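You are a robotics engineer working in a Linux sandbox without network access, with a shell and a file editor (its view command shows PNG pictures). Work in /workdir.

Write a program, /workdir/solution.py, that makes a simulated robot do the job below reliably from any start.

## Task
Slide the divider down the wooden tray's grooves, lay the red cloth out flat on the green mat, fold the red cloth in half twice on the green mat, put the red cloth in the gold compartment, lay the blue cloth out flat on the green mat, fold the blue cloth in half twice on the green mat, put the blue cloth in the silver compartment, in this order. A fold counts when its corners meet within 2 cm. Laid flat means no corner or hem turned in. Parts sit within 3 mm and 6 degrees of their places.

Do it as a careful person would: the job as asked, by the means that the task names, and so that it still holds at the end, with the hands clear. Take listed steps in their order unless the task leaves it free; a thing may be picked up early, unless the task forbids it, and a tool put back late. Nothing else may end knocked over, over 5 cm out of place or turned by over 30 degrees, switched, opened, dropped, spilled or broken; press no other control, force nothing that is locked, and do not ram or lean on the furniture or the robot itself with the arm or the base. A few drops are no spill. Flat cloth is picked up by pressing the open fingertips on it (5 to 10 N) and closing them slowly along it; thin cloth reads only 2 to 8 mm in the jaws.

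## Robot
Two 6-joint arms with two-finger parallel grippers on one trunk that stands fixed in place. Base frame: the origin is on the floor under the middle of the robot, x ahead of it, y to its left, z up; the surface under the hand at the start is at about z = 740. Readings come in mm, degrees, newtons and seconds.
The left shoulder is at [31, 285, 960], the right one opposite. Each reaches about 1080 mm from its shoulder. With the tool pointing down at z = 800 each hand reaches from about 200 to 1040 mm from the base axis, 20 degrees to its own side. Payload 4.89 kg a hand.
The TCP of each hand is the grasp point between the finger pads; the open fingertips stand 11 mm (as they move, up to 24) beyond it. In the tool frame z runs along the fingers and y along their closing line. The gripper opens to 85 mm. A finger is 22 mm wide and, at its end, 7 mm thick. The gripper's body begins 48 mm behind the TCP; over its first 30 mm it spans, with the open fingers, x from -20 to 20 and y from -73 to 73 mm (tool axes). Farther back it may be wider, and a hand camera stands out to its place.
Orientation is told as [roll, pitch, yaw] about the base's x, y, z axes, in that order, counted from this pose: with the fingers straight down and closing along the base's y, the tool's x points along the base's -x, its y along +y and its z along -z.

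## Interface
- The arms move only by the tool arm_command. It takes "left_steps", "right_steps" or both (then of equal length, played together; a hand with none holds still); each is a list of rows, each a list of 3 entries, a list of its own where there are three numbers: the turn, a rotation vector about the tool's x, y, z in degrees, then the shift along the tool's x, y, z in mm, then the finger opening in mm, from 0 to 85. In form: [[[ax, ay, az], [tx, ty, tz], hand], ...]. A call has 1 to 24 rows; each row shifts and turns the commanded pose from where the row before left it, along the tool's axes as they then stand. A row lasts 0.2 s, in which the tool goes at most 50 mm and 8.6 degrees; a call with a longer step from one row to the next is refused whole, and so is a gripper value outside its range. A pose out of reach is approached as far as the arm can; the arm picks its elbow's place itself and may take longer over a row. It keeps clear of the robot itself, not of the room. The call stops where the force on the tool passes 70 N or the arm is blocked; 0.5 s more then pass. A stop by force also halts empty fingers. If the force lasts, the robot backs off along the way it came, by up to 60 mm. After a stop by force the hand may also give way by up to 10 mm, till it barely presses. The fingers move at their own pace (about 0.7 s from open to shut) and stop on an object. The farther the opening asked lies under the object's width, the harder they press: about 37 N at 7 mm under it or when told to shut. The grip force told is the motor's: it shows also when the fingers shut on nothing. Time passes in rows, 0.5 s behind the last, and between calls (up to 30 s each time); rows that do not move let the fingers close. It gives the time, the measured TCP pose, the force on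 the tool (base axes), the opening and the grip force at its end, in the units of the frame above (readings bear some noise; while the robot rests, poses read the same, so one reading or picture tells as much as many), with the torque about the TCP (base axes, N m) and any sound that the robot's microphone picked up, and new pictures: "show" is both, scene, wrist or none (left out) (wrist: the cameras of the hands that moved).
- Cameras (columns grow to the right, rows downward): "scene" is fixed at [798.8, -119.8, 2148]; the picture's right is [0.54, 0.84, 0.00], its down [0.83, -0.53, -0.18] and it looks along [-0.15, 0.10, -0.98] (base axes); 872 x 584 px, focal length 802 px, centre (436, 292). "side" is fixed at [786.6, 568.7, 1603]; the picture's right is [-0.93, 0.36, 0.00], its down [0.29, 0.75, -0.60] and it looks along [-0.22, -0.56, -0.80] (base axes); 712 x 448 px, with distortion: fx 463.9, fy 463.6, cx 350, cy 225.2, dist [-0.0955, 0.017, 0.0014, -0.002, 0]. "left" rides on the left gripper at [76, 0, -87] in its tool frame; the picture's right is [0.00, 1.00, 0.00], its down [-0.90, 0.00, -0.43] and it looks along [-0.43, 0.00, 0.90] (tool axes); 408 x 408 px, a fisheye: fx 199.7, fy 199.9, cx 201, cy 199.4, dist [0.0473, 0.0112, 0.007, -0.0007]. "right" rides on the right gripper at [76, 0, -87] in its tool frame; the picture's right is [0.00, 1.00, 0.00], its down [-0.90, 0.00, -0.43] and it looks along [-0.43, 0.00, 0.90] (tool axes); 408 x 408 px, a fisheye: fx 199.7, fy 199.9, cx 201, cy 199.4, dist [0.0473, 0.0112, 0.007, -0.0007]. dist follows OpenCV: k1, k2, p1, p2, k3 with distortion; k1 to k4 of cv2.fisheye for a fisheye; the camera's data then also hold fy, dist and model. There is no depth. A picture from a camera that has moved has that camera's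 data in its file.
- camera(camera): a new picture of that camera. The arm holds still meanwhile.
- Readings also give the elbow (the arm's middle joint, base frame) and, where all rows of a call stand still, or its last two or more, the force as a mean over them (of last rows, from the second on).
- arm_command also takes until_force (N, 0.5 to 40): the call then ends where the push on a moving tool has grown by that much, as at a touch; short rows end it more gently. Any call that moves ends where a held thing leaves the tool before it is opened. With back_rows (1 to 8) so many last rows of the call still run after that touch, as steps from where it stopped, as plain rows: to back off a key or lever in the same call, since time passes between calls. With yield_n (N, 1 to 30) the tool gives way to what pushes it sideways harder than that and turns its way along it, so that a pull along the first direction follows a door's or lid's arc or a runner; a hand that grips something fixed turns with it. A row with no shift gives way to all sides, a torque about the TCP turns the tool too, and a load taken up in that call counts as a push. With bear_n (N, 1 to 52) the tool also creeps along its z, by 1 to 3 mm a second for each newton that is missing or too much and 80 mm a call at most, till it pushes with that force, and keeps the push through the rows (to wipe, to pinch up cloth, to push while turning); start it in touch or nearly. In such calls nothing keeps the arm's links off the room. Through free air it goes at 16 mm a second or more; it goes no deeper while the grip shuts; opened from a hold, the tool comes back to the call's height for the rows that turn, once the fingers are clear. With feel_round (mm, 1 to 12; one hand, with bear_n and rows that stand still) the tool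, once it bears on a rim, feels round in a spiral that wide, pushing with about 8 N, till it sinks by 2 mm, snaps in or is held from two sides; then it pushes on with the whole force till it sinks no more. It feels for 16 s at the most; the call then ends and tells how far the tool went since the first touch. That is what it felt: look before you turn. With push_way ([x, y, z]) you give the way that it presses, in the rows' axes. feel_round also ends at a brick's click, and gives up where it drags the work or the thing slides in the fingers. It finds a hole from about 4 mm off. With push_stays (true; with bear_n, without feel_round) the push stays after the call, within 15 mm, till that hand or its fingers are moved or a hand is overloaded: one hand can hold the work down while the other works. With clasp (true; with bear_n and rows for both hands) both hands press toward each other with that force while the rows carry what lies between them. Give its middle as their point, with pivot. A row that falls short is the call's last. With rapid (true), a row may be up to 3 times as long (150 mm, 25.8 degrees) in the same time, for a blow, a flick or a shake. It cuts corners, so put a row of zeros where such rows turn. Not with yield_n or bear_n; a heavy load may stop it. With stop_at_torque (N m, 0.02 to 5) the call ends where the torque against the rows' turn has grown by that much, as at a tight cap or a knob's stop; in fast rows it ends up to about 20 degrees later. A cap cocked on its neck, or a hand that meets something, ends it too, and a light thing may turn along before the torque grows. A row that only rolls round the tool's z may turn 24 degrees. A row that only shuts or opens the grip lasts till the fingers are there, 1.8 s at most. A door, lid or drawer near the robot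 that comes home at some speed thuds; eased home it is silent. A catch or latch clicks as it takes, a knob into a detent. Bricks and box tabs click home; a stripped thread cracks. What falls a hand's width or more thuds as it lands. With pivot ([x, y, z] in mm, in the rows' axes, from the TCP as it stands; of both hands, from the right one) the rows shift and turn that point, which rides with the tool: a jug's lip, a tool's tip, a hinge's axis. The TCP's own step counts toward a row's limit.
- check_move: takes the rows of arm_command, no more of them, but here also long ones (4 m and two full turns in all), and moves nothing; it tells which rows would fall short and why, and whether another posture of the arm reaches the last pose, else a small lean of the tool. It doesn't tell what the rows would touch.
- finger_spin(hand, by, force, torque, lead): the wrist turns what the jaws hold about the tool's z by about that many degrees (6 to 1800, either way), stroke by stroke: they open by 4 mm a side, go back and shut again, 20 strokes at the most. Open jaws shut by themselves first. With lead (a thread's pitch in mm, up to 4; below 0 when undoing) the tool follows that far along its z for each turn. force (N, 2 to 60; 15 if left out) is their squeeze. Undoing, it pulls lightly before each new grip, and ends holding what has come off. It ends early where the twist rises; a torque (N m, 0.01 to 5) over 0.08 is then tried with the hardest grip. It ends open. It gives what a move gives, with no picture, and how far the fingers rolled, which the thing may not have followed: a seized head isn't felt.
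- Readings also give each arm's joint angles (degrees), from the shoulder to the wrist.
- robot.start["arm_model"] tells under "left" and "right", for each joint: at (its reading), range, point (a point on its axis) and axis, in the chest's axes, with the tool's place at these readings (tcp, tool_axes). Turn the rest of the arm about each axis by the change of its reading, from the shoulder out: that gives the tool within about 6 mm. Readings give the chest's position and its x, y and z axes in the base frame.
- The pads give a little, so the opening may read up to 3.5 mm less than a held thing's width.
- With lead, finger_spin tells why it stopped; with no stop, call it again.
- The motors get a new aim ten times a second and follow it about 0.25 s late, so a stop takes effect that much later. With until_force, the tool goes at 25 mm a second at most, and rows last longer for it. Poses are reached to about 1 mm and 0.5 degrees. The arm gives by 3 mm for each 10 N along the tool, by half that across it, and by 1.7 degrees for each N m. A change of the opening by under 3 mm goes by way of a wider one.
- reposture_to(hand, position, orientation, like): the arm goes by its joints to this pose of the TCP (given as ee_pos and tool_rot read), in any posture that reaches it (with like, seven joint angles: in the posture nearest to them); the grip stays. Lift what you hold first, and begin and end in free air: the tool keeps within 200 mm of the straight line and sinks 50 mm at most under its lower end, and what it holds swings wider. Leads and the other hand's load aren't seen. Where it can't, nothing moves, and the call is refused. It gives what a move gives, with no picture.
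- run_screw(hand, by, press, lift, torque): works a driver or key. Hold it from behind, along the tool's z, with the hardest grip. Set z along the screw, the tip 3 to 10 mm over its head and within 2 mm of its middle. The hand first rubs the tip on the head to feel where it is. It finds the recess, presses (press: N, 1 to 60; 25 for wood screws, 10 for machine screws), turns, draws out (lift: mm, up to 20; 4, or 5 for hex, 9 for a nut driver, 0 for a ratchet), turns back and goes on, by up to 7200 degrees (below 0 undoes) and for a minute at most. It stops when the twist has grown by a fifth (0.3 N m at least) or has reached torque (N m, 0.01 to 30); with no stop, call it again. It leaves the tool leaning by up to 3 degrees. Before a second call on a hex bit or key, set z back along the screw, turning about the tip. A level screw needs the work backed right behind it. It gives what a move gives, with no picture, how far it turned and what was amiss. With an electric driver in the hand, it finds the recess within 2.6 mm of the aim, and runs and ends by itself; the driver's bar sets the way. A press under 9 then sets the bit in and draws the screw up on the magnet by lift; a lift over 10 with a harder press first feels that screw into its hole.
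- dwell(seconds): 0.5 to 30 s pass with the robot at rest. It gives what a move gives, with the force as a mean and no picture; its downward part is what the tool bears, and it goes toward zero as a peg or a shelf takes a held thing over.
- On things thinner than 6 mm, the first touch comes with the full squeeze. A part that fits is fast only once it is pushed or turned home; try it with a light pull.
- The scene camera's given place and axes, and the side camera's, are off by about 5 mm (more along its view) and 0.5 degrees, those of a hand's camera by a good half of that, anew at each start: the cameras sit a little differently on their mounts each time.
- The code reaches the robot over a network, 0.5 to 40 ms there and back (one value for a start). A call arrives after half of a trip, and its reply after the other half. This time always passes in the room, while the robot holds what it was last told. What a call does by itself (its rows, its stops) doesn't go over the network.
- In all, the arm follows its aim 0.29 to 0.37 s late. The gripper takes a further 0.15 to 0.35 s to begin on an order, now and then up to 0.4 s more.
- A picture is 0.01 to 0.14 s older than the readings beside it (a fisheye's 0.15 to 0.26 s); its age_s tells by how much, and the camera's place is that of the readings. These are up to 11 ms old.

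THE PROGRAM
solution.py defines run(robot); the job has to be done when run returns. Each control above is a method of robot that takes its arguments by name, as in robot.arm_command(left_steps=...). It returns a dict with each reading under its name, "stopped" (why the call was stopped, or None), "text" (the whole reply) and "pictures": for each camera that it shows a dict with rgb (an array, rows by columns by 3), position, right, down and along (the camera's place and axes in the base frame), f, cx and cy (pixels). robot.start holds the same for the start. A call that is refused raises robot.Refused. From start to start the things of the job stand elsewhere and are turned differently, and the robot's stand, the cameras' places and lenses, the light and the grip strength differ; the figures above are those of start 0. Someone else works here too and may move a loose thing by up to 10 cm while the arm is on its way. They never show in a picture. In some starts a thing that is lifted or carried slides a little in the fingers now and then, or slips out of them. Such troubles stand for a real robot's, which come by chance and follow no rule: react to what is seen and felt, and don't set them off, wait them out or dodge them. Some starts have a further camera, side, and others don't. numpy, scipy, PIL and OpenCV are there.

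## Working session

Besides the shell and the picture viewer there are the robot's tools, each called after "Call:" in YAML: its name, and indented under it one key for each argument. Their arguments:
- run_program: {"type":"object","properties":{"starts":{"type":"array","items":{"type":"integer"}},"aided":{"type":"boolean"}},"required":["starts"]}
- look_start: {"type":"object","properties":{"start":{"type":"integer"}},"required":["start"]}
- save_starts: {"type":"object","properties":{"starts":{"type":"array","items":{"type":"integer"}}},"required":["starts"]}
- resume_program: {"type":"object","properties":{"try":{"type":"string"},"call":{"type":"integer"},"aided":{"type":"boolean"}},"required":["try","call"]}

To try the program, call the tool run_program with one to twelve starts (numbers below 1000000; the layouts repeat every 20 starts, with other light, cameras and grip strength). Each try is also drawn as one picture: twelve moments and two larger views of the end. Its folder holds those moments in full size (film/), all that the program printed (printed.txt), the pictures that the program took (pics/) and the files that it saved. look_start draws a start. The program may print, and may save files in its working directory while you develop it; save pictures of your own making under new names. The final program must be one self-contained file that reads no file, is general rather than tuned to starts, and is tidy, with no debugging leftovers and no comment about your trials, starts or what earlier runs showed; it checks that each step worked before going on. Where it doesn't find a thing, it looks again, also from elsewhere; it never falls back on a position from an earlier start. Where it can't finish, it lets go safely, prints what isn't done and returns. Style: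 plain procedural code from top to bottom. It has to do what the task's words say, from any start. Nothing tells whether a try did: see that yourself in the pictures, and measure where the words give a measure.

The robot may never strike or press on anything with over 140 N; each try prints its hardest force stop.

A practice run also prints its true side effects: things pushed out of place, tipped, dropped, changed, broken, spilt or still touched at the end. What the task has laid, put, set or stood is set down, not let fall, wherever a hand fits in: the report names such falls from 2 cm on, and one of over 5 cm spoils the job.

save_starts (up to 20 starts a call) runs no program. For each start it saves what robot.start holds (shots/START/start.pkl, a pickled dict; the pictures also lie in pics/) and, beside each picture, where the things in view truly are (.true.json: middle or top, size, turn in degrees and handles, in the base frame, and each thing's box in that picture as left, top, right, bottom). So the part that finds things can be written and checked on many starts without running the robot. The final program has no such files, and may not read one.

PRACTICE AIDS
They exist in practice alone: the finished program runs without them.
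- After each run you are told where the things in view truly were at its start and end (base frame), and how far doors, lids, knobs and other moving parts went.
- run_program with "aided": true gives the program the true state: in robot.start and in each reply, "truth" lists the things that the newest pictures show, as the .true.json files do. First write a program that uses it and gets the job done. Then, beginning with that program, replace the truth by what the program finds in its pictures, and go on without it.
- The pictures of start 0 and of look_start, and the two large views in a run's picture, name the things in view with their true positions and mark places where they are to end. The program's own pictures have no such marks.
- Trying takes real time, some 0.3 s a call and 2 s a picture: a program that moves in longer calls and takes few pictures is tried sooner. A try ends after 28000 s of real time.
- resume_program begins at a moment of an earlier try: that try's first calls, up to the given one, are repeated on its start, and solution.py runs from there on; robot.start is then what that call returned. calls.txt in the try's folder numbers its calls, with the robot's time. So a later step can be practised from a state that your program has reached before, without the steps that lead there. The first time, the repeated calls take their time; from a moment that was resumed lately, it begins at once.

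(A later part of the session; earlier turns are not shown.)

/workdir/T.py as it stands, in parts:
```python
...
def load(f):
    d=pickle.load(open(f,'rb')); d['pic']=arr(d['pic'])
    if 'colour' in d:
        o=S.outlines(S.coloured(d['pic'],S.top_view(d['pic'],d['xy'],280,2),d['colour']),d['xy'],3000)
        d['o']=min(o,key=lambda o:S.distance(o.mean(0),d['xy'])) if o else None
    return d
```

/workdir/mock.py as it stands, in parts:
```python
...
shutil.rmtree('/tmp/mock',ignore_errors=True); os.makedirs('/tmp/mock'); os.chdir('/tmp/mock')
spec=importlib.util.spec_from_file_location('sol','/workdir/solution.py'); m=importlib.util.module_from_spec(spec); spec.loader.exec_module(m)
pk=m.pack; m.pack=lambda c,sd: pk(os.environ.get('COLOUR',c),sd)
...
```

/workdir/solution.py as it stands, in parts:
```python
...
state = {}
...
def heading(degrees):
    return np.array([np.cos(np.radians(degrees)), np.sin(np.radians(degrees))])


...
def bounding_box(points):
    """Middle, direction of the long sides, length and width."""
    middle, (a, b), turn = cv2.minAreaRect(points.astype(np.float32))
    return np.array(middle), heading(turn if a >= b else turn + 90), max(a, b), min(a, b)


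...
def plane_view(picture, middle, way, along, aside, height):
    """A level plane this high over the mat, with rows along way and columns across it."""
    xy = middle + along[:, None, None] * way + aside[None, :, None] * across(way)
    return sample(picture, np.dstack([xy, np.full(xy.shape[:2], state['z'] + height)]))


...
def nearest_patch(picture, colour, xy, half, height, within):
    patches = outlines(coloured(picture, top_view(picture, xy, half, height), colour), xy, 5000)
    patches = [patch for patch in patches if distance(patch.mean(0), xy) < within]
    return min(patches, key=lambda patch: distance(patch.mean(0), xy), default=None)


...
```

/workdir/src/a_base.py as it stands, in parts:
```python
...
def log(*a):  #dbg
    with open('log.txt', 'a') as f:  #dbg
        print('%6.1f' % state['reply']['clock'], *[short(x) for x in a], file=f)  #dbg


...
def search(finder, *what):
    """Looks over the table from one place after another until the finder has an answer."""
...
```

View /workdir/pics/a.png

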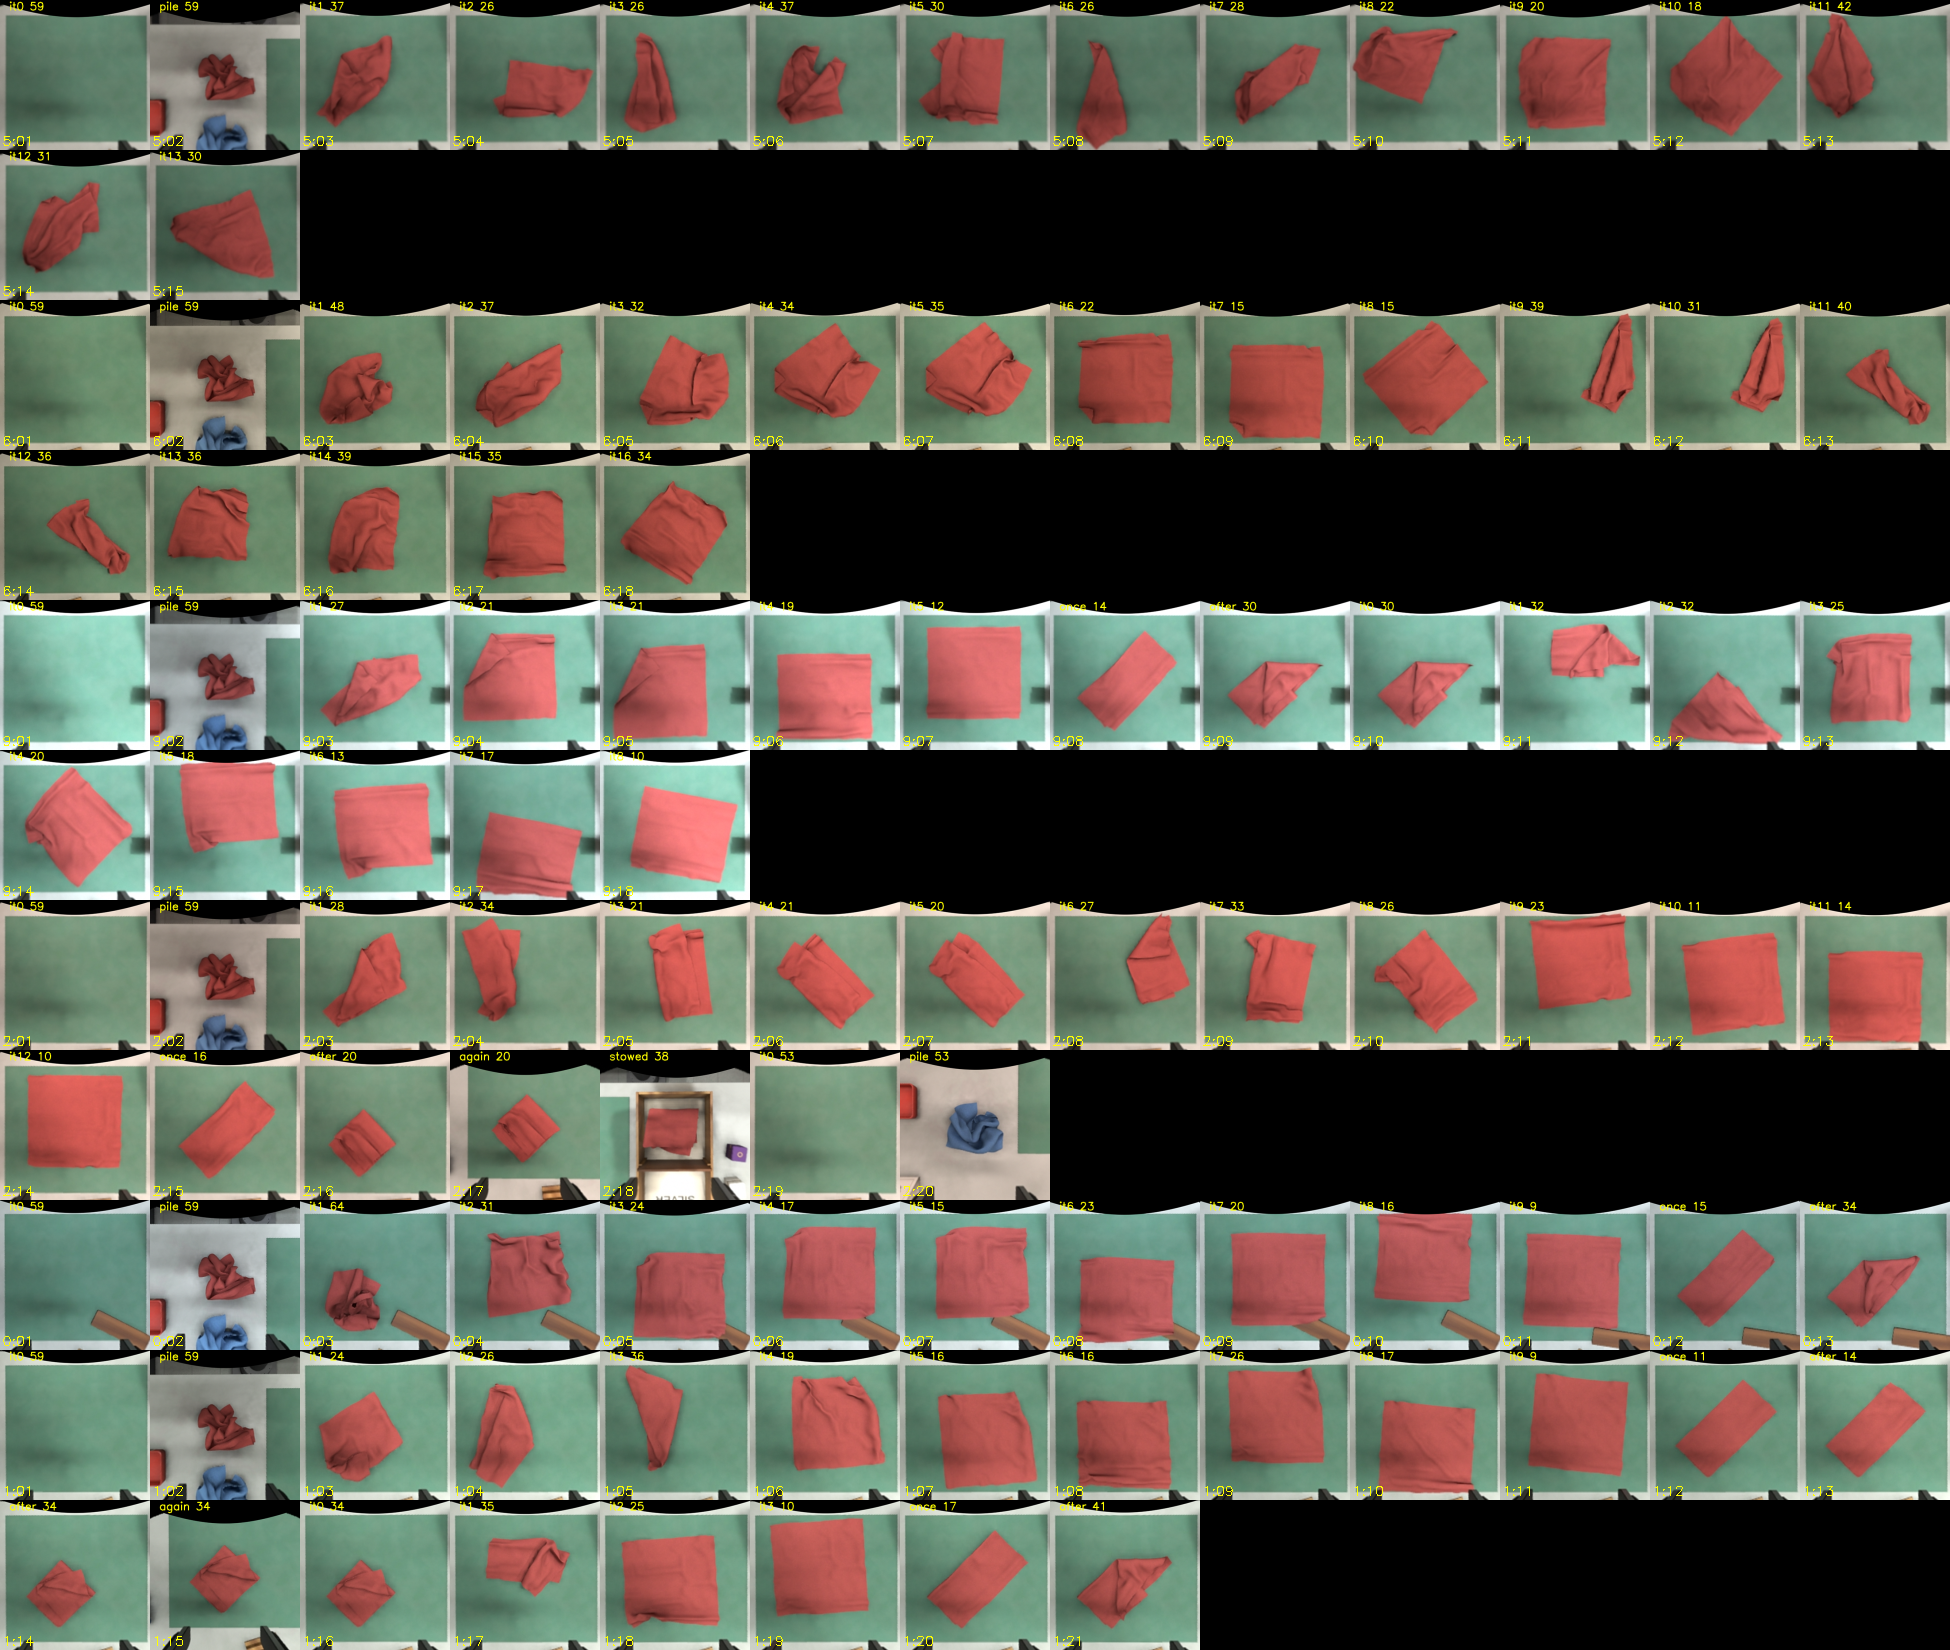

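```bash
cd /workdir && cat > sl.py <<'EOF'
import glob,re,sys,numpy as np
for run in sys.argv[1:]:
    rows=[]
    for d in sorted(glob.glob(f'runs/{run}_*')):
        L=[l for l in open(d+'/log.txt').read().splitlines() if len(l.split())>2]; tag=''
        for i,l in enumerate(L):
            w=l.split()
            if w[1]=='LOOK': tag=re.sub(r'\d','',w[3]); n=w[2]
            if w[1]=='PINCH' and 'touch' not in l and tag in('it','pile'):
                o=eval(re.findall(r'\[.*?\]',l)[0])
                hs=re.findall(r'\| (\w) e.*? o(\S+) g(\d+)',L[i-1])
                seq={h:[(float(a),int(g))] for h,a,g in hs}; j=i+1
                while j<len(L) and 'LOOK' not in L[j] and 'VARIANT pull' not in L[j]:
                    if ' move 2 ' in L[j] and j>i+2 and 'stopped' not in L[j] and len(hs)==1: break
                    for h,z,a,g in re.findall(r'\| (\w) e\[.*?\] p\[.*?, .*?, (.*?)\].*? o(\S+) g(\d+)',L[j]):
                        if h in seq and float(z)>775 and float(a)<12: seq[h].append((float(a),int(g)))
                    j+=1
                for h,s in seq.items(): rows.append((d.split('start')[1]+':'+n,len(hs),h,s))
    ok=[r for r in rows if r[3][0][0]>0.8]
    lost=[r for r in ok if any(a<0.7 for a,g in r[3][1:])]
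    print(run,'grips',len(rows),'missed',len(rows)-len(ok),'lost',len(lost))
    for r in lost: print('  ',r[0],r[1],r[2],r[3][:5])
    a=np.array([r[3][0] for r in ok]); print('  weak(<10N)',(a[:,1]<10).sum(),'strut',(a[:,0]>4).sum(),'thin',(a[:,0]<1.35).sum())
EOF
python3 sl.py 013 014 015
```

```text
013 grips 246 missed 32 lost 19
   1:9 2 r [(0.9, 1), (0.5, 0), (0.5, 0)]
   10:8 2 l [(1.4, 0), (0.0, 31), (0.0, 32)]
   10:9 2 l [(0.9, 8), (0.0, 0), (0.0, 0), (0.0, 0)]
   11:3 2 l [(1.7, 5), (1.0, 3), (0.0, 0), (0.0, 0), (0.0, 0)]
   11:8 2 l [(2.1, 6), (1.2, 4), (0.5, 0), (0.5, 0), (0.5, 0)]
   2:5 2 l [(1.1, 2), (0.4, 0), (0.4, 0)]
   3:13 1 l [(1.7, 5), (0.6, 3)]
   4:5 2 l [(1.4, 2), (0.1, 26), (0.1, 27)]
   4:7 2 r [(1.6, 33), (0.5, 27), (0.1, 27), (0.1, 26)]
   4:8 1 l [(1.4, 7), (0.0, 0), (0.0, 0)]
   4:9 1 l [(2.3, 33), (0.0, 27), (0.0, 27)]
   4:10 1 r [(1.7, 32), (0.0, 27), (0.0, 26)]
   4:11 1 l [(2.6, 8), (0.1, 0), (0.1, 0)]
   4:13 1 l [(1.7, 33), (0.3, 26), (0.3, 27)]
   4:14 2 l [(1.8, 33), (0.0, 27), (0.0, 26), (0.0, 26)]
   4:15 1 l [(2.2, 10), (0.0, 0), (0.0, 0)]
   5:9 2 r [(1.1, 18), (1.1, 18), (0.0, 8), (0.0, 8), (0.0, 8)]
   6:4 2 l [(0.9, 43), (0.4, 43), (0.4, 43)]
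   8:14 2 l [(1.2, 1), (0.0, 25), (0.0, 24)]
  weak(<10N) 64 strut 10 thin 14
014 grips 190 missed 15 lost 15
   11:7 1 l [(1.0, 30), (0.4, 30)]
   11:15 2 r [(7.2, 4), (0.0, 18), (0.0, 18)]
   5:9 2 l [(1.1, 33), (0.0, 26), (0.0, 26), (0.0, 26), (0.0, 26)]
   5:9 2 r [(1.8, 34), (1.9, 34), (0.0, 27), (0.0, 27), (0.0, 28)]
   5:10 2 l [(1.9, 34), (1.5, 34), (1.5, 34), (0.1, 28), (0.1, 28)]
   5:10 2 r [(3.9, 5), (1.5, 34), (1.5, 33), (0.1, 28), (0.1, 27)]
   5:12 1 r [(1.9, 34), (0.0, 24), (0.0, 24)]
   5:13 2 l [(1.8, 32), (0.0, 20), (0.0, 20), (0.0, 20)]
   5:14 2 r [(1.7, 34), (0.0, 27), (0.0, 28), (0.0, 28)]
   5:16 1 l [(2.7, 34), (1.3, 33), (0.0, 28), (0.0, 28)]
   5:18 2 l [(2.1, 33), (0.0, 20), (0.0, 20), (0.0, 19), (0.0, 20)]
   5:18 2 r [(2.1, 34), (1.7, 34), (0.0, 28), (0.0, 27), (0.0, 28)]
   5:19 2 r [(2.0, 34), (2.0, 34), (2.0, 34), (0.0, 28), (0.0, 27)]
   8:11 2 r [(6.1, 3), (0.0, 20), (0.0, 19), (0.0, 19)]
   8:17 2 l [(6.5, 5), (0.0, 22), (0.0, 23)]
  weak(<10N) 19 strut 17 thin 4
015 grips 202 missed 6 lost 8
   10:4 2 l [(1.9, 0), (0.2, 31), (0.2, 31)]
   13:17 1 r [(1.6, 1), (0.0, 26)]
   2:3 2 l [(1.0, 1), (0.0, 17), (0.0, 17), (0.0, 17)]
   5:4 2 l [(2.8, 6), (1.8, 4), (0.7, 0), (0.0, 27)]
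   5:7 2 l [(0.9, 0), (0.4, 0), (0.4, 0)]
   5:12 2 l [(2.0, 7), (1.7, 5), (0.1, 0), (0.1, 0)]
   6:10 2 r [(1.9, 5), (1.2, 2), (0.4, 0), (0.4, 0), (0.4, 0)]
   7:16 1 r [(1.9, 0), (0.0, 25)]
  weak(<10N) 117 strut 7 thin 6
```

```bash
cd /workdir && sed -n '/^def pinch/,/^def iron_out/p' src/b_cloth_014.py; sed -n '/^def pinch/,/^def iron_out/p' src/b_cloth_013.py | grep -n -A4 stages; python3 - <<'EOF'
import glob,re,collections
for run in ('014','015'):
  for s in (2,3,6,7):
    L=[l for l in open(f'/workdir/runs/{run}_start{s}/log.txt').read().splitlines() if len(l.split())>2]
    out=[]
    for i,l in enumerate(L):
        if l.split()[1]=='PINCH' and 'touch' not in l:
            j=i-1
            if ' move 4 ' in L[j] and ' move 2 ' not in L[j-1]: j-=1
            dt=float(L[j].split()[0])-float(L[j-1].split()[0])
            def og(k): return re.findall(r'\| (\w) e.*? o(\S+) g(\d+)',L[k])
            k=i+1
            while ' move ' not in L[k]: k+=1
            out.append('%.0fs '%dt+' '.join('%s/%s>%s/%s'%(a[1],a[2],b[1],b[2]) for a,b in zip(og(j),og(k))))
    print(run,s,' | '.join(out[:11]))
EOF
```

```text
def pinch(spots, opening, force=7, pinned=(0, 0)):
    """Gathers a ridge of cloth between the fingers. The finger on the side of pinned stays where it is."""
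    if not touch(spots, opening, force):
        state['missed'] += [xy for xy, _ in spots.values()]
        log('PINCH', 'no touch')  #dbg
        return False
    stages = [*np.linspace(opening, 7, round(opening / 5.5))[1:], 0]
    move({h: [shifted(h, np.multiply(pinned, (opening - stage) / 2), opening=stage) for stage in stages]
          for h in spots}, rest=1, bear_n=force)
    if max(opening_of(h) for h in spots) > 3.2:
        move({h: [shifted(h, z=3)] for h in spots}, rest=3)
    log('PINCH', [opening_of(h) for h in spots])  #dbg
    state['missed'] += [spots[h][0] for h in spots if not holds([h])]
    return holds(spots)


def iron_out(hands, opening, outward=(0, 0), pull=0.0):
7:    stages = np.linspace(opening, 0, int(opening // 4) + 1)[1:]
8:    move({h: [shifted(h, (into[h] if into else np.zeros(2)) * (opening - stage) / 2, opening=stage) for stage in stages]
9-          for h in spots}, rest=2, bear_n=force)
10-    if max(opening_of(h) for h in spots) > 3.2:
11-        move({h: [shifted(h, z=3)] for h in spots}, rest=3)
12-        weak = [h for h in spots if opening_of(h) > 3.2 and state['reply'][h + '_gripper_force'] < 14]
014 2 7s 4.9/4>2.2/21 | 8s 6.4/3>2.0/20 | 4s 1.9/21>1.9/20 1.9/21>1.9/21 | 8s 6.2/3>1.9/21 1.8/21>1.8/21 | 3s 1.9/20>1.9/20 2.0/21>2.0/21 | 9s 2.1/21>2.1/21 6.8/6>2.0/22 | 8s 5.3/3>2.2/20 6.6/4>2.2/21 | 2s 8.4/15>2.8/3 6.4/8>2.1/21
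014 3 3s 2.5/40>2.5/40 | 4s 1.4/28>1.4/28 0.0/28>0.0/27 | 4s 0.0/22>0.0/22 | 3s 2.1/37>2.1/38 | 3s 0.7/32>0.7/32 | 4s 2.4/32>1.9/32 | 4s 2.1/24>2.1/25 1.5/40>1.5/40 | 7s 0.0/18>0.0/18 1.4/30>1.4/30 | 8s 2.3/17>2.3/17 1.9/38>1.9/38 | 2s 1.9/41>1.9/40 1.5/41>1.5/41 | 3s 2.0/33>1.7/32 2.1/38>2.1/38
014 6 7s 6.6/8>1.7/43 | 8s 2.6/35>2.6/35 1.8/43>1.2/43 | 4s 2.1/42>2.1/43 1.8/43>1.8/43 | 3s 8.1/36>8.1/35 2.2/42>1.4/42 | 3s 2.7/43>2.7/43 2.2/43>2.2/43 | 2s 1.6/42>1.6/43 1.9/43>1.9/43 | 3s 1.6/43>1.6/43 | 3s 1.6/39>1.6/38 1.5/43>1.5/42 | 4s 1.7/43>1.7/43 | 4s 1.5/42>1.5/43 2.9/43>2.3/43 | 8s 6.3/4>1.5/36
014 7 3s 2.1/26>2.1/27 | 7s 2.5/8>2.0/8 2.0/9>2.0/8 | 8s 1.5/22>1.5/22 2.4/8>1.5/6 | 4s 2.1/25>2.1/26 2.1/24>2.1/24 | 8s 9.6/26>9.0/25 2.1/8>1.8/8 | 8s 8.2/4>0.0/25 7.5/4>2.5/25 | 2s 2.1/20>2.1/20 3.0/28>2.4/28 | 8s 0.2/17>0.2/17 | 3s 6.5/24>2.5/11 | 3s 2.2/26>2.2/25 | 3s 1.9/27>1.9/26 2.1/27>2.1/27
015 2 7s 4.6/7>2.2/2 | 7s 1.4/1>0.0/17 3.7/6>1.9/2 | 8s 2.4/4>2.4/4 7.3/12>1.8/20 | 12s 0.0/1>0.0/1 2.3/20>2.3/19 | 8s 3.5/4>2.5/20 1.6/2>0.9/0 | 8s 2.0/21>2.0/20 2.0/10>2.0/9 | 8s 2.4/2>2.1/21 2.1/6>2.1/6 | 8s 2.4/4>2.4/3 2.3/5>1.9/5 | 13s 2.7/5>2.3/4 2.3/4>2.3/4 | 2s 6.5/11>1.7/21 2.3/9>2.2/8 | 2s 9.6/20>8.9/19 2.6/21>2.4/21
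015 3 8s 2.2/5>2.2/5 | 7s 1.9/5>1.9/5 1.5/40>1.4/41 | 12s 2.9/12>2.1/8 1.9/8>1.9/8 | 4s 2.0/41>1.6/40 8.9/41>8.9/40 | 2s 3.0/41>1.6/41 2.0/41>1.7/41 | 2s 0.0/1>0.0/2 2.5/41>2.3/41 | 2s 9.4/39>7.9/34 5.9/30>2.5/16 | 8s 3.2/7>2.5/3 | 8s 1.6/41>1.6/41 1.8/5>1.0/4 | 9s 1.7/41>1.7/41 1.9/16>1.9/16 | 2s 2.2/9>2.2/8 1.9/41>1.5/41
015 6 7s 2.5/11>2.5/11 | 4s 2.0/43>2.0/42 | 8s 2.9/6>1.9/43 1.7/43>1.7/42 | 7s 2.2/6>2.2/7 0.6/43>0.0/34 | 8s 2.1/43>2.1/43 2.3/4>1.5/43 | 8s 2.4/5>2.4/5 1.9/5>1.2/2 | 9s 0.8/1>0.3/0 2.3/9>2.3/9 | 8s 2.6/13>2.6/13 | 7s 3.0/6>3.0/5 0.1/0>0.1/0 | 8s 1.7/43>1.7/43 3.1/5>3.1/5 | 8s 2.7/5>2.4/4
015 7 5s 1.9/31>1.9/31 | 8s 2.7/4>2.7/5 3.7/6>3.2/6 | 8s 2.5/6>2.5/5 3.9/6>1.6/31 | 7s 4.1/8>1.6/30 2.5/5>2.5/5 | 8s 2.2/3>2.2/3 2.0/4>2.0/4 | 2s 3.8/5>3.4/4 0.0/25>0.0/25 | 2s 1.7/31>1.7/31 3.9/6>0.2/25 | 2s 2.9/5>2.1/2 4.1/5>3.8/4 | 2s 10.2/29>3.7/8 3.3/31>2.8/31 | 7s 1.9/0>0.0/25 | 3s 0.1/25>0.1/25
```

```bash
cd /workdir && sed -n '/^def pinch/,/^def iron_out/p' src/b_cloth_013.py | tail -14; python3 - <<'EOF'
import glob,re,collections
n=0
for d in sorted(glob.glob('/workdir/runs/01[23]_*')):
    L=[l for l in open(d+'/log.txt').read().splitlines() if len(l.split())>2]
    for i,l in enumerate(L):
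        if l.split()[1]=='PINCH' and 'touch' not in l:
            j=i-1
            while ' move 2 ' not in L[j] or not re.search(r' o[2-6]\d\.',L[j]): j-=1
            if i-j>3 and n<25:
                n+=1
                print(d[-10:],' > '.join('m%s %.1fs '%(L[k].split()[2],float(L[k].split()[0])-float(L[k-1].split()[0]))+' '.join('%s/%s'%a[1:] for a in re.findall(r'\| (\w) e.*? o(\S+) g(\d+)',L[k])) for k in range(j+1,i+2) if ' move ' in L[k]))
EOF
```

```text
        if weak:
            move({h: [(None, None, 3.1), (None, None, 0)] for h in weak}, rest=2)
            log('REGRIP', [(opening_of(h), state['reply'][h + '_gripper_force']) for h in weak])  #dbg
    log('PINCH', [opening_of(h) for h in spots])  #dbg
    state['missed'] += [spots[h][0] for h in spots if not holds([h])]
    return holds(spots)


def drop_ridges(hands, opening):
    move({h: [shifted(h, z=6), shifted(h, z=6, opening=opening / 2)] for h in hands}, rest=1)
    lift_off(hands)


def iron_out(outward, opening, pull=(0, 0)):
12_start10 m6 7.4s 1.9/39 7.3/8 > m4 1.5s 1.9/39 6.8/5 > m4 2.5s 1.6/38 > m14 3.4s 1.9/39 2.0/39
12_start10 m6 7.7s 1.6/39 6.8/7 > m4 1.4s 1.6/39 6.2/4 > m4 2.3s 1.7/39 > m13 4.2s 1.6/39 1.7/39
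12_start10 m8 9.5s 5.8/8 6.5/6 > m4 1.5s 4.8/5 6.0/7 > m4 2.4s 1.6/39 2.1/39 > m12 3.1s 1.6/39 2.1/39
12_start10 m13 14.7s 5.1/4 5.4/4 > m4 1.5s 5.1/4 5.4/4 > m4 2.9s 2.9/39 3.0/39 > m8 2.3s 2.9/38 3.0/39
12_start10 m6 7.7s 1.8/39 7.4/12 > m4 1.5s 1.8/39 5.0/5 > m4 2.5s 2.3/39 > m15 3.6s 1.8/40 2.3/39
12_start11 m6 7.7s 1.8/30 6.5/5 > m4 1.5s 1.8/30 6.5/3 > m4 2.3s 1.9/30 > m14 3.6s 1.8/30 1.9/30
12_start11 m6 7.5s 1.9/14 6.6/4 > m4 1.5s 1.9/14 6.2/3 > m4 2.4s 2.1/30 > m12 3.1s 1.9/14 2.1/30
12_start13 m11 3.5s 15.6/0 13.2/0 > m8 8.3s 3.2/31 4.8/8 > m4 1.6s 3.2/31 3.8/4 > m4 6.3s 3.8/3 > m9 2.7s 2.5/32 3.8/3
12_start14 m6 7.1s 6.3/6 1.4/38 > m4 1.4s 6.3/5 1.4/38 > m4 2.3s 1.8/44 > m15 3.6s 1.8/44 2.0/38
12_start15 m6 12.6s 2.1/40 6.7/12 > m4 1.5s 2.1/40 5.3/6 > m4 3.3s 1.5/40 > m14 3.5s 2.1/40 1.5/40
12_start16 m6 8.3s 1.7/44 6.6/9 > m4 1.5s 1.7/43 6.3/7 > m4 2.4s 2.5/44 > m13 3.3s 1.7/43 2.5/44
12_start17 m6 7.6s 3.8/4 1.7/29 > m4 1.4s 3.8/3 1.7/29 > m4 6.2s 3.8/4 > m13 3.2s 1.4/29 1.7/29
12_start17 m8 8.6s 1.9/29 4.6/4 > m4 1.4s 1.9/29 4.0/3 > m4 6.2s 4.0/3 > m11 3.7s 1.9/29 1.7/29
12_start18 m6 8.1s 4.4/4 1.8/35 > m4 1.4s 4.4/4 1.8/35 > m4 1.7s 2.0/33 > m15 3.7s 2.0/33 1.8/35
12_start18 m6 7.0s 4.4/6 2.1/35 > m4 1.5s 3.8/4 2.1/35 > m4 6.3s 3.8/4 > m15 3.7s 2.4/35 2.1/35
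12_start18 m6 10.2s 1.4/35 4.9/8 > m4 1.5s 1.4/35 4.3/5 > m4 6.3s 4.3/4 > m12 1.2s 1.4/34 0.2/28
12_start19 m8 7.9s 1.5/42 7.3/8 > m4 1.5s 1.5/42 7.3/8 > m4 2.1s 2.0/43 > m12 3.2s 1.5/41 2.0/43
12_start19 m6 12.3s 1.5/43 7.3/9 > m4 1.6s 1.5/43 6.3/5 > m4 2.4s 1.9/43 > m13 3.3s 1.5/43 1.9/43
012_start9 m6 7.7s 1.9/39 4.0/9 > m4 1.5s 1.9/38 3.4/7 > m4 6.3s 3.4/7 > m13 3.3s 1.9/39 3.1/6
012_start9 m8 8.1s 2.4/5 6.6/14 > m4 1.5s 2.4/5 5.8/13 > m4 1.9s 1.9/22 > m14 3.5s 2.4/5 1.9/22
012_start9 m6 17.4s 3.3/4 3.4/5 > m4 1.5s 1.7/38 3.4/5 > m4 6.2s 3.4/5 > m13 3.3s 1.7/39 2.8/4
013_start0 m9 8.3s 1.7/37 4.1/9 > m4 1.5s 1.7/37 3.5/9 > m4 1.9s 2.3/37 > m14 3.5s 1.7/37 2.3/37
013_start1 m9 7.6s 2.7/6 8.9/10 > m4 1.4s 1.9/4 8.4/10 > m4 6.2s 3.5/6 > m14 3.4s 1.9/4 3.2/5
13_start11 m9 8.1s 4.5/7 3.6/3 > m4 1.5s 4.5/6 2.0/30 > m4 6.3s 4.5/6 > m15 3.9s 3.7/3 2.0/30
13_start11 m9 8.9s 1.7/30 4.0/5 > m4 1.5s 1.7/30 3.7/3 > m4 6.3s 3.7/4 > m14 3.5s 1.7/30 1.6/30
```

```bash
cd /workdir && python3 - <<'EOF'
import cv2,glob,numpy as np,pickle,importlib.util,os
spec=importlib.util.spec_from_file_location('sol','/workdir/solution.py'); m=importlib.util.module_from_spec(spec); spec.loader.exec_module(m)
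m.state['z']=741
rows=[[],[],[],[]]
for s,a,b in ((3,12,13),(10,21,22),(2,17,18),(13,14,15),(3,21,22),(7,13,14)):
    for k,n in enumerate((a,b)):
        d=pickle.load(open(f'runs/015_start{s}/v{n:02d}.pkl','rb'))
        way=m.heading(-45 if k==0 else 0)
        o=m.nearest_patch(d['pic'],d['colour'],d['xy'],280,8,120); mid=m.bounding_box(o)[0]
        v=m.plane_view(d['pic'],mid,way,np.arange(-90,90,0.6),np.arange(-90,90,0.6),8+4*k)
        g=v+2.0*(v-cv2.GaussianBlur(v,(0,0),5)); g=np.clip(g,0,255).astype(np.uint8)[:,:,::-1].copy()
        cv2.putText(g,f'{s}:{n}',(2,20),0,0.6,(0,255,255),2); rows[2*k].append(g)
        f=f'runs/015_start{s}/p{n:02d}.png'
        rows[2*k+1].append(cv2.resize(cv2.imread(f),(300,225)) if os.path.exists(f) else np.zeros((225,300,3),np.uint8))
cv2.imwrite('pics/a.png',np.vstack([np.hstack(r) for r in rows]))
EOF
```

```text
(no output)
```

View /workdir/pics/a.png

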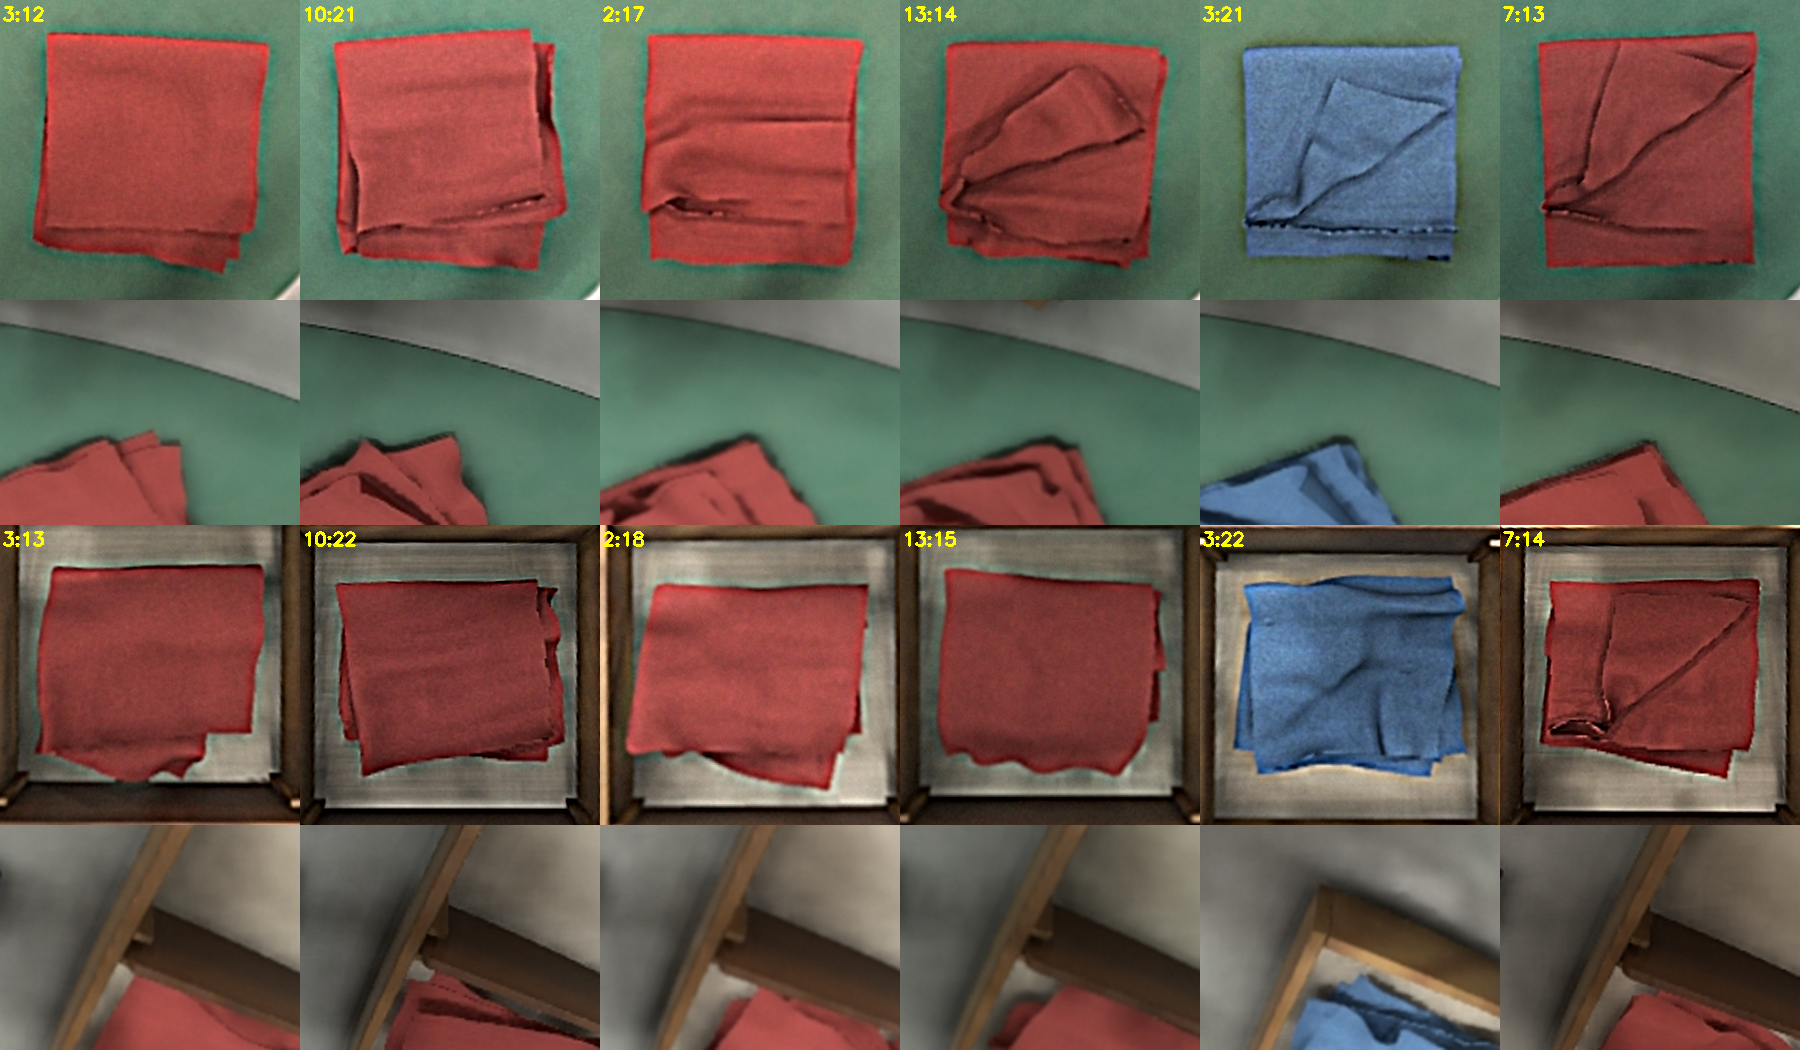

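```bash
cd /workdir && for s in 0 9; do echo == $s; awk '$1>37 && $1<62' runs/015_start$s/log.txt | cut -c1-200 | head -14; ls runs/015_start$s/s*.pkl | xargs -n1 basename | tr '\n' ' '; done; python3 - <<'EOF'
import cv2,glob,numpy as np,pickle
ims=[]
for s in (0,9):
    fs=sorted(glob.glob(f'/workdir/runs/015_start{s}/s*.pkl'))
    i=[k for k,f in enumerate(fs) if 'hover' in f][0]
    for f in fs[i:i+4]:
        d=pickle.load(open(f,'rb')); im=d['pic']['rgb'][:,:,::-1]
        ims.append(cv2.resize(im,(408,408)))
    print([t for t in d['truth'] if 'divider' in t['name']])
cv2.imwrite('/workdir/pics/a.png',np.vstack([np.hstack(ims[:4]),np.hstack(ims[4:8])]))
EOF
```

```text
== 0
  37.4 move 9 real 3 | l e[0, 0, 0] p[853.0, 50.9, 789.5] r[0, 0, -119] f[0, 1, 0] o30.3 g0
  39.5 move 4 real 3 | l e[0, 0, 0] p[853.0, 50.9, 789.6] r[0, 0, -119] f[0, -1, -1] o4.8 g34
  40.8 move 3 real 2 | l e[0, 0, 0] p[853.0, 50.9, 809.8] r[0, 0, -119] f[0, 0, -1] o4.8 g34
  41.6 move 1 real 2 | l e[1, 0, -1] p[853.6, 50.6, 844.1] r[0, 0, -119] f[1, 0, -1] o4.8 g34
  43.8 move 15 real 3 | l e[117, -123, -3] p[705.2, 207.5, 844.7] r[0, 0, -103] f[0, 0, 0] o0.0 g28 EXTRA stopped in row 9 (left hand): the held thing left the tool; the commanded pose is now the meas
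  46.1 move 8 real 4 | l e[2, -2, 0] p[590.4, 328.7, 848.1] r[0, 0, -90] f[0, 1, 0] o0.0 g28
  46.1 TRAY [613.6, 330.3] 0.03 [345.5, 175.2]
  46.1 HELD 0.0 [[759.0, 138.0, 744.0], -117.0, 90] [[614.0, 330.0, 760.0], -90.0, 0]
  48.6 move 8 real 3 | l e[2, -2, 1] p[521.6, 417.9, 1000.8] r[0, 0, -45] f[0, -1, -1] o0.0 g28 | r e[0, 0, 0] p[519.8, -420.1, 999.6] r[0, 0, 45] f[0, -1, 0] o85.5 g0
  51.7 move 12 real 3 | l e[1, -1, 2] p[695.8, -1.3, 1092.8] r[0, 0, 0] f[-1, -1, -1] o85.1 g0 | r e[0, 0, 0] p[519.7, -420.2, 999.6] r[0, 0, 45] f[0, 0, -1] o85.5 g0
  51.7 SEARCH divider_in left 0 [[743.3, 120.6], [-0.61, -0.792]]
  56.7 move 18 real 5 | l e[1, -3, 1] p[744.6, 117.9, 850.4] r[0, 0, -127] f[0, 1, 0] o85.1 g0 | r e[0, 0, 0] p[519.8, -420.2, 999.6] r[0, 0, 45] f[0, 0, 0] o85.5 g0
  56.7 BAR width 1.5 end [786.4, 186.2]
  56.7 DIVIDER None None [[759.0, 138.0, 744.0], -117.0]
s01_search_mat_in.pkl s02_search_tray_in.pkl s03_tray.pkl s04_search_divider_in.pkl s05_divider.pkl s06_divider.pkl s07_hover.pkl s08_search_divider_in.pkl s09_divider.pkl s10_search_divider_in.pkl s11_divider.pkl s12_search_divider_in.pkl s13_divider.pkl s14_search_divider_in.pkl s15_divider.pkl s16_search_divider_in.pkl s17_divider.pkl s18_search_divider_in.pkl s19_divider.pkl s20_search_divider_in.pkl s21_divider.pkl s22_search_divider_in.pkl s23_divider.pkl s24_search_divider_in.pkl s25_divider.pkl s26_search_divider_in.pkl s27_divider.pkl s28_search_divider_in.pkl s29_divider.pkl s30_search_divider_in.pkl s31_divider.pkl s32_search_divider_in.pkl s33_divider.pkl s34_search_divider_in.pkl s35_divider.pkl s36_search_divider_in.pkl s37_divider.pkl s38_search_divider_in.pkl s39_divider.pkl s40_search_cloth_in.pkl == 9
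  38.7 move 4 real 3 | l e[1, -1, 1] p[843.0, 93.4, 790.6] r[0, 0, -98] f[0, 0, 0] o4.5 g36
  40.0 move 3 real 2 | l e[1, -1, 1] p[843.0, 93.6, 810.9] r[0, 0, -98] f[0, -1, 0] o4.5 g36
  41.0 move 1 real 2 | l e[1, -1, 1] p[843.0, 93.5, 845.3] r[0, 0, -98] f[0, -1, -1] o4.5 g36
  44.1 move 13 real 3 | l e[1, 0, 1] p[590.0, 329.9, 849.0] r[0, 0, -90] f[0, 0, 0] o0.0 g30 EXTRA stopped in row 13 (left hand): the held thing left the tool; the commanded pose is now the measured o
  45.0 move 1 real 2 | l e[0, 0, 1] p[588.9, 329.9, 848.2] r[0, 0, -90] f[0, 1, 0] o0.0 g30
  45.0 TRAY [613.6, 331.2] 0.137 [346.3, 174.6]
  45.0 HELD 0.0 [[657.0, 264.0, 777.0], -99.0, 93] [[614.0, 330.0, 760.0], -90.0, 0]
  47.5 move 8 real 3 | l e[0, 0, 0] p[519.5, 420.3, 1000.4] r[0, 0, -45] f[0, 0, 0] o0.0 g30 | r e[0, 0, 0] p[520.5, -419.7, 999.8] r[0, 0, 45] f[0, 0, -1] o85.1 g0
  50.6 move 12 real 3 | l e[1, 0, 0] p[696.3, 0.3, 1090.8] r[0, 0, 0] f[0, 1, 0] o85.0 g0 | r e[0, 0, 0] p[520.5, -419.8, 999.7] r[0, 0, 45] f[0, 0, -1] o85.1 g0
  50.6 SEARCH divider_in left 0 None
  54.2 move 12 real 3 | r e[1, 0, 1] p[696.3, -200.4, 1091.7] r[0, 0, 0] f[0, 0, 0] o85.1 g0 | l e[-2, -1, 0] p[518.4, 419.4, 1000.1] r[0, 0, -45] f[0, 0, -1] o85.0 g0
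  54.2 SEARCH divider_in right -200 None
  57.4 move 9 real 3 | l e[0, 0, 0] p[695.0, 249.6, 1091.0] r[0, 0, 0] f[0, 0, 0] o85.0 g0 | r e[0, 0, 0] p[520.1, -419.6, 1000.4] r[0, 0, 45] f[0, -1, 1] o85.1 g0
  57.4 SEARCH divider_in left 250 None
s01_search_mat_in.pkl s02_search_tray_in.pkl s03_tray.pkl s04_search_divider_in.pkl s05_divider.pkl s06_divider.pkl s07_hover.pkl s08_search_divider_in.pkl s09_search_divider_in.pkl s10_search_divider_in.pkl s11_search_divider_in.pkl s12_search_divider_in.pkl s13_search_divider_in.pkl s14_search_divider_in.pkl s15_search_divider_in.pkl s16_search_cloth_in.pkl [{'name': 'dark divider', 'centre': [759.0, 138.0, 744.0], 'size': [163.0, 5.0, 46.0], 'yaw': -117.0, 'tilt': 90, 'foot_top_z': [741.0, 746.0]}]
[{'name': 'dark divider', 'centre': [657.0, 264.0, 777.0], 'size': [163.0, 5.0, 46.0], 'yaw': -99.0, 'tilt': 93, 'foot_top_z': [745.0, 808.0]}]
```

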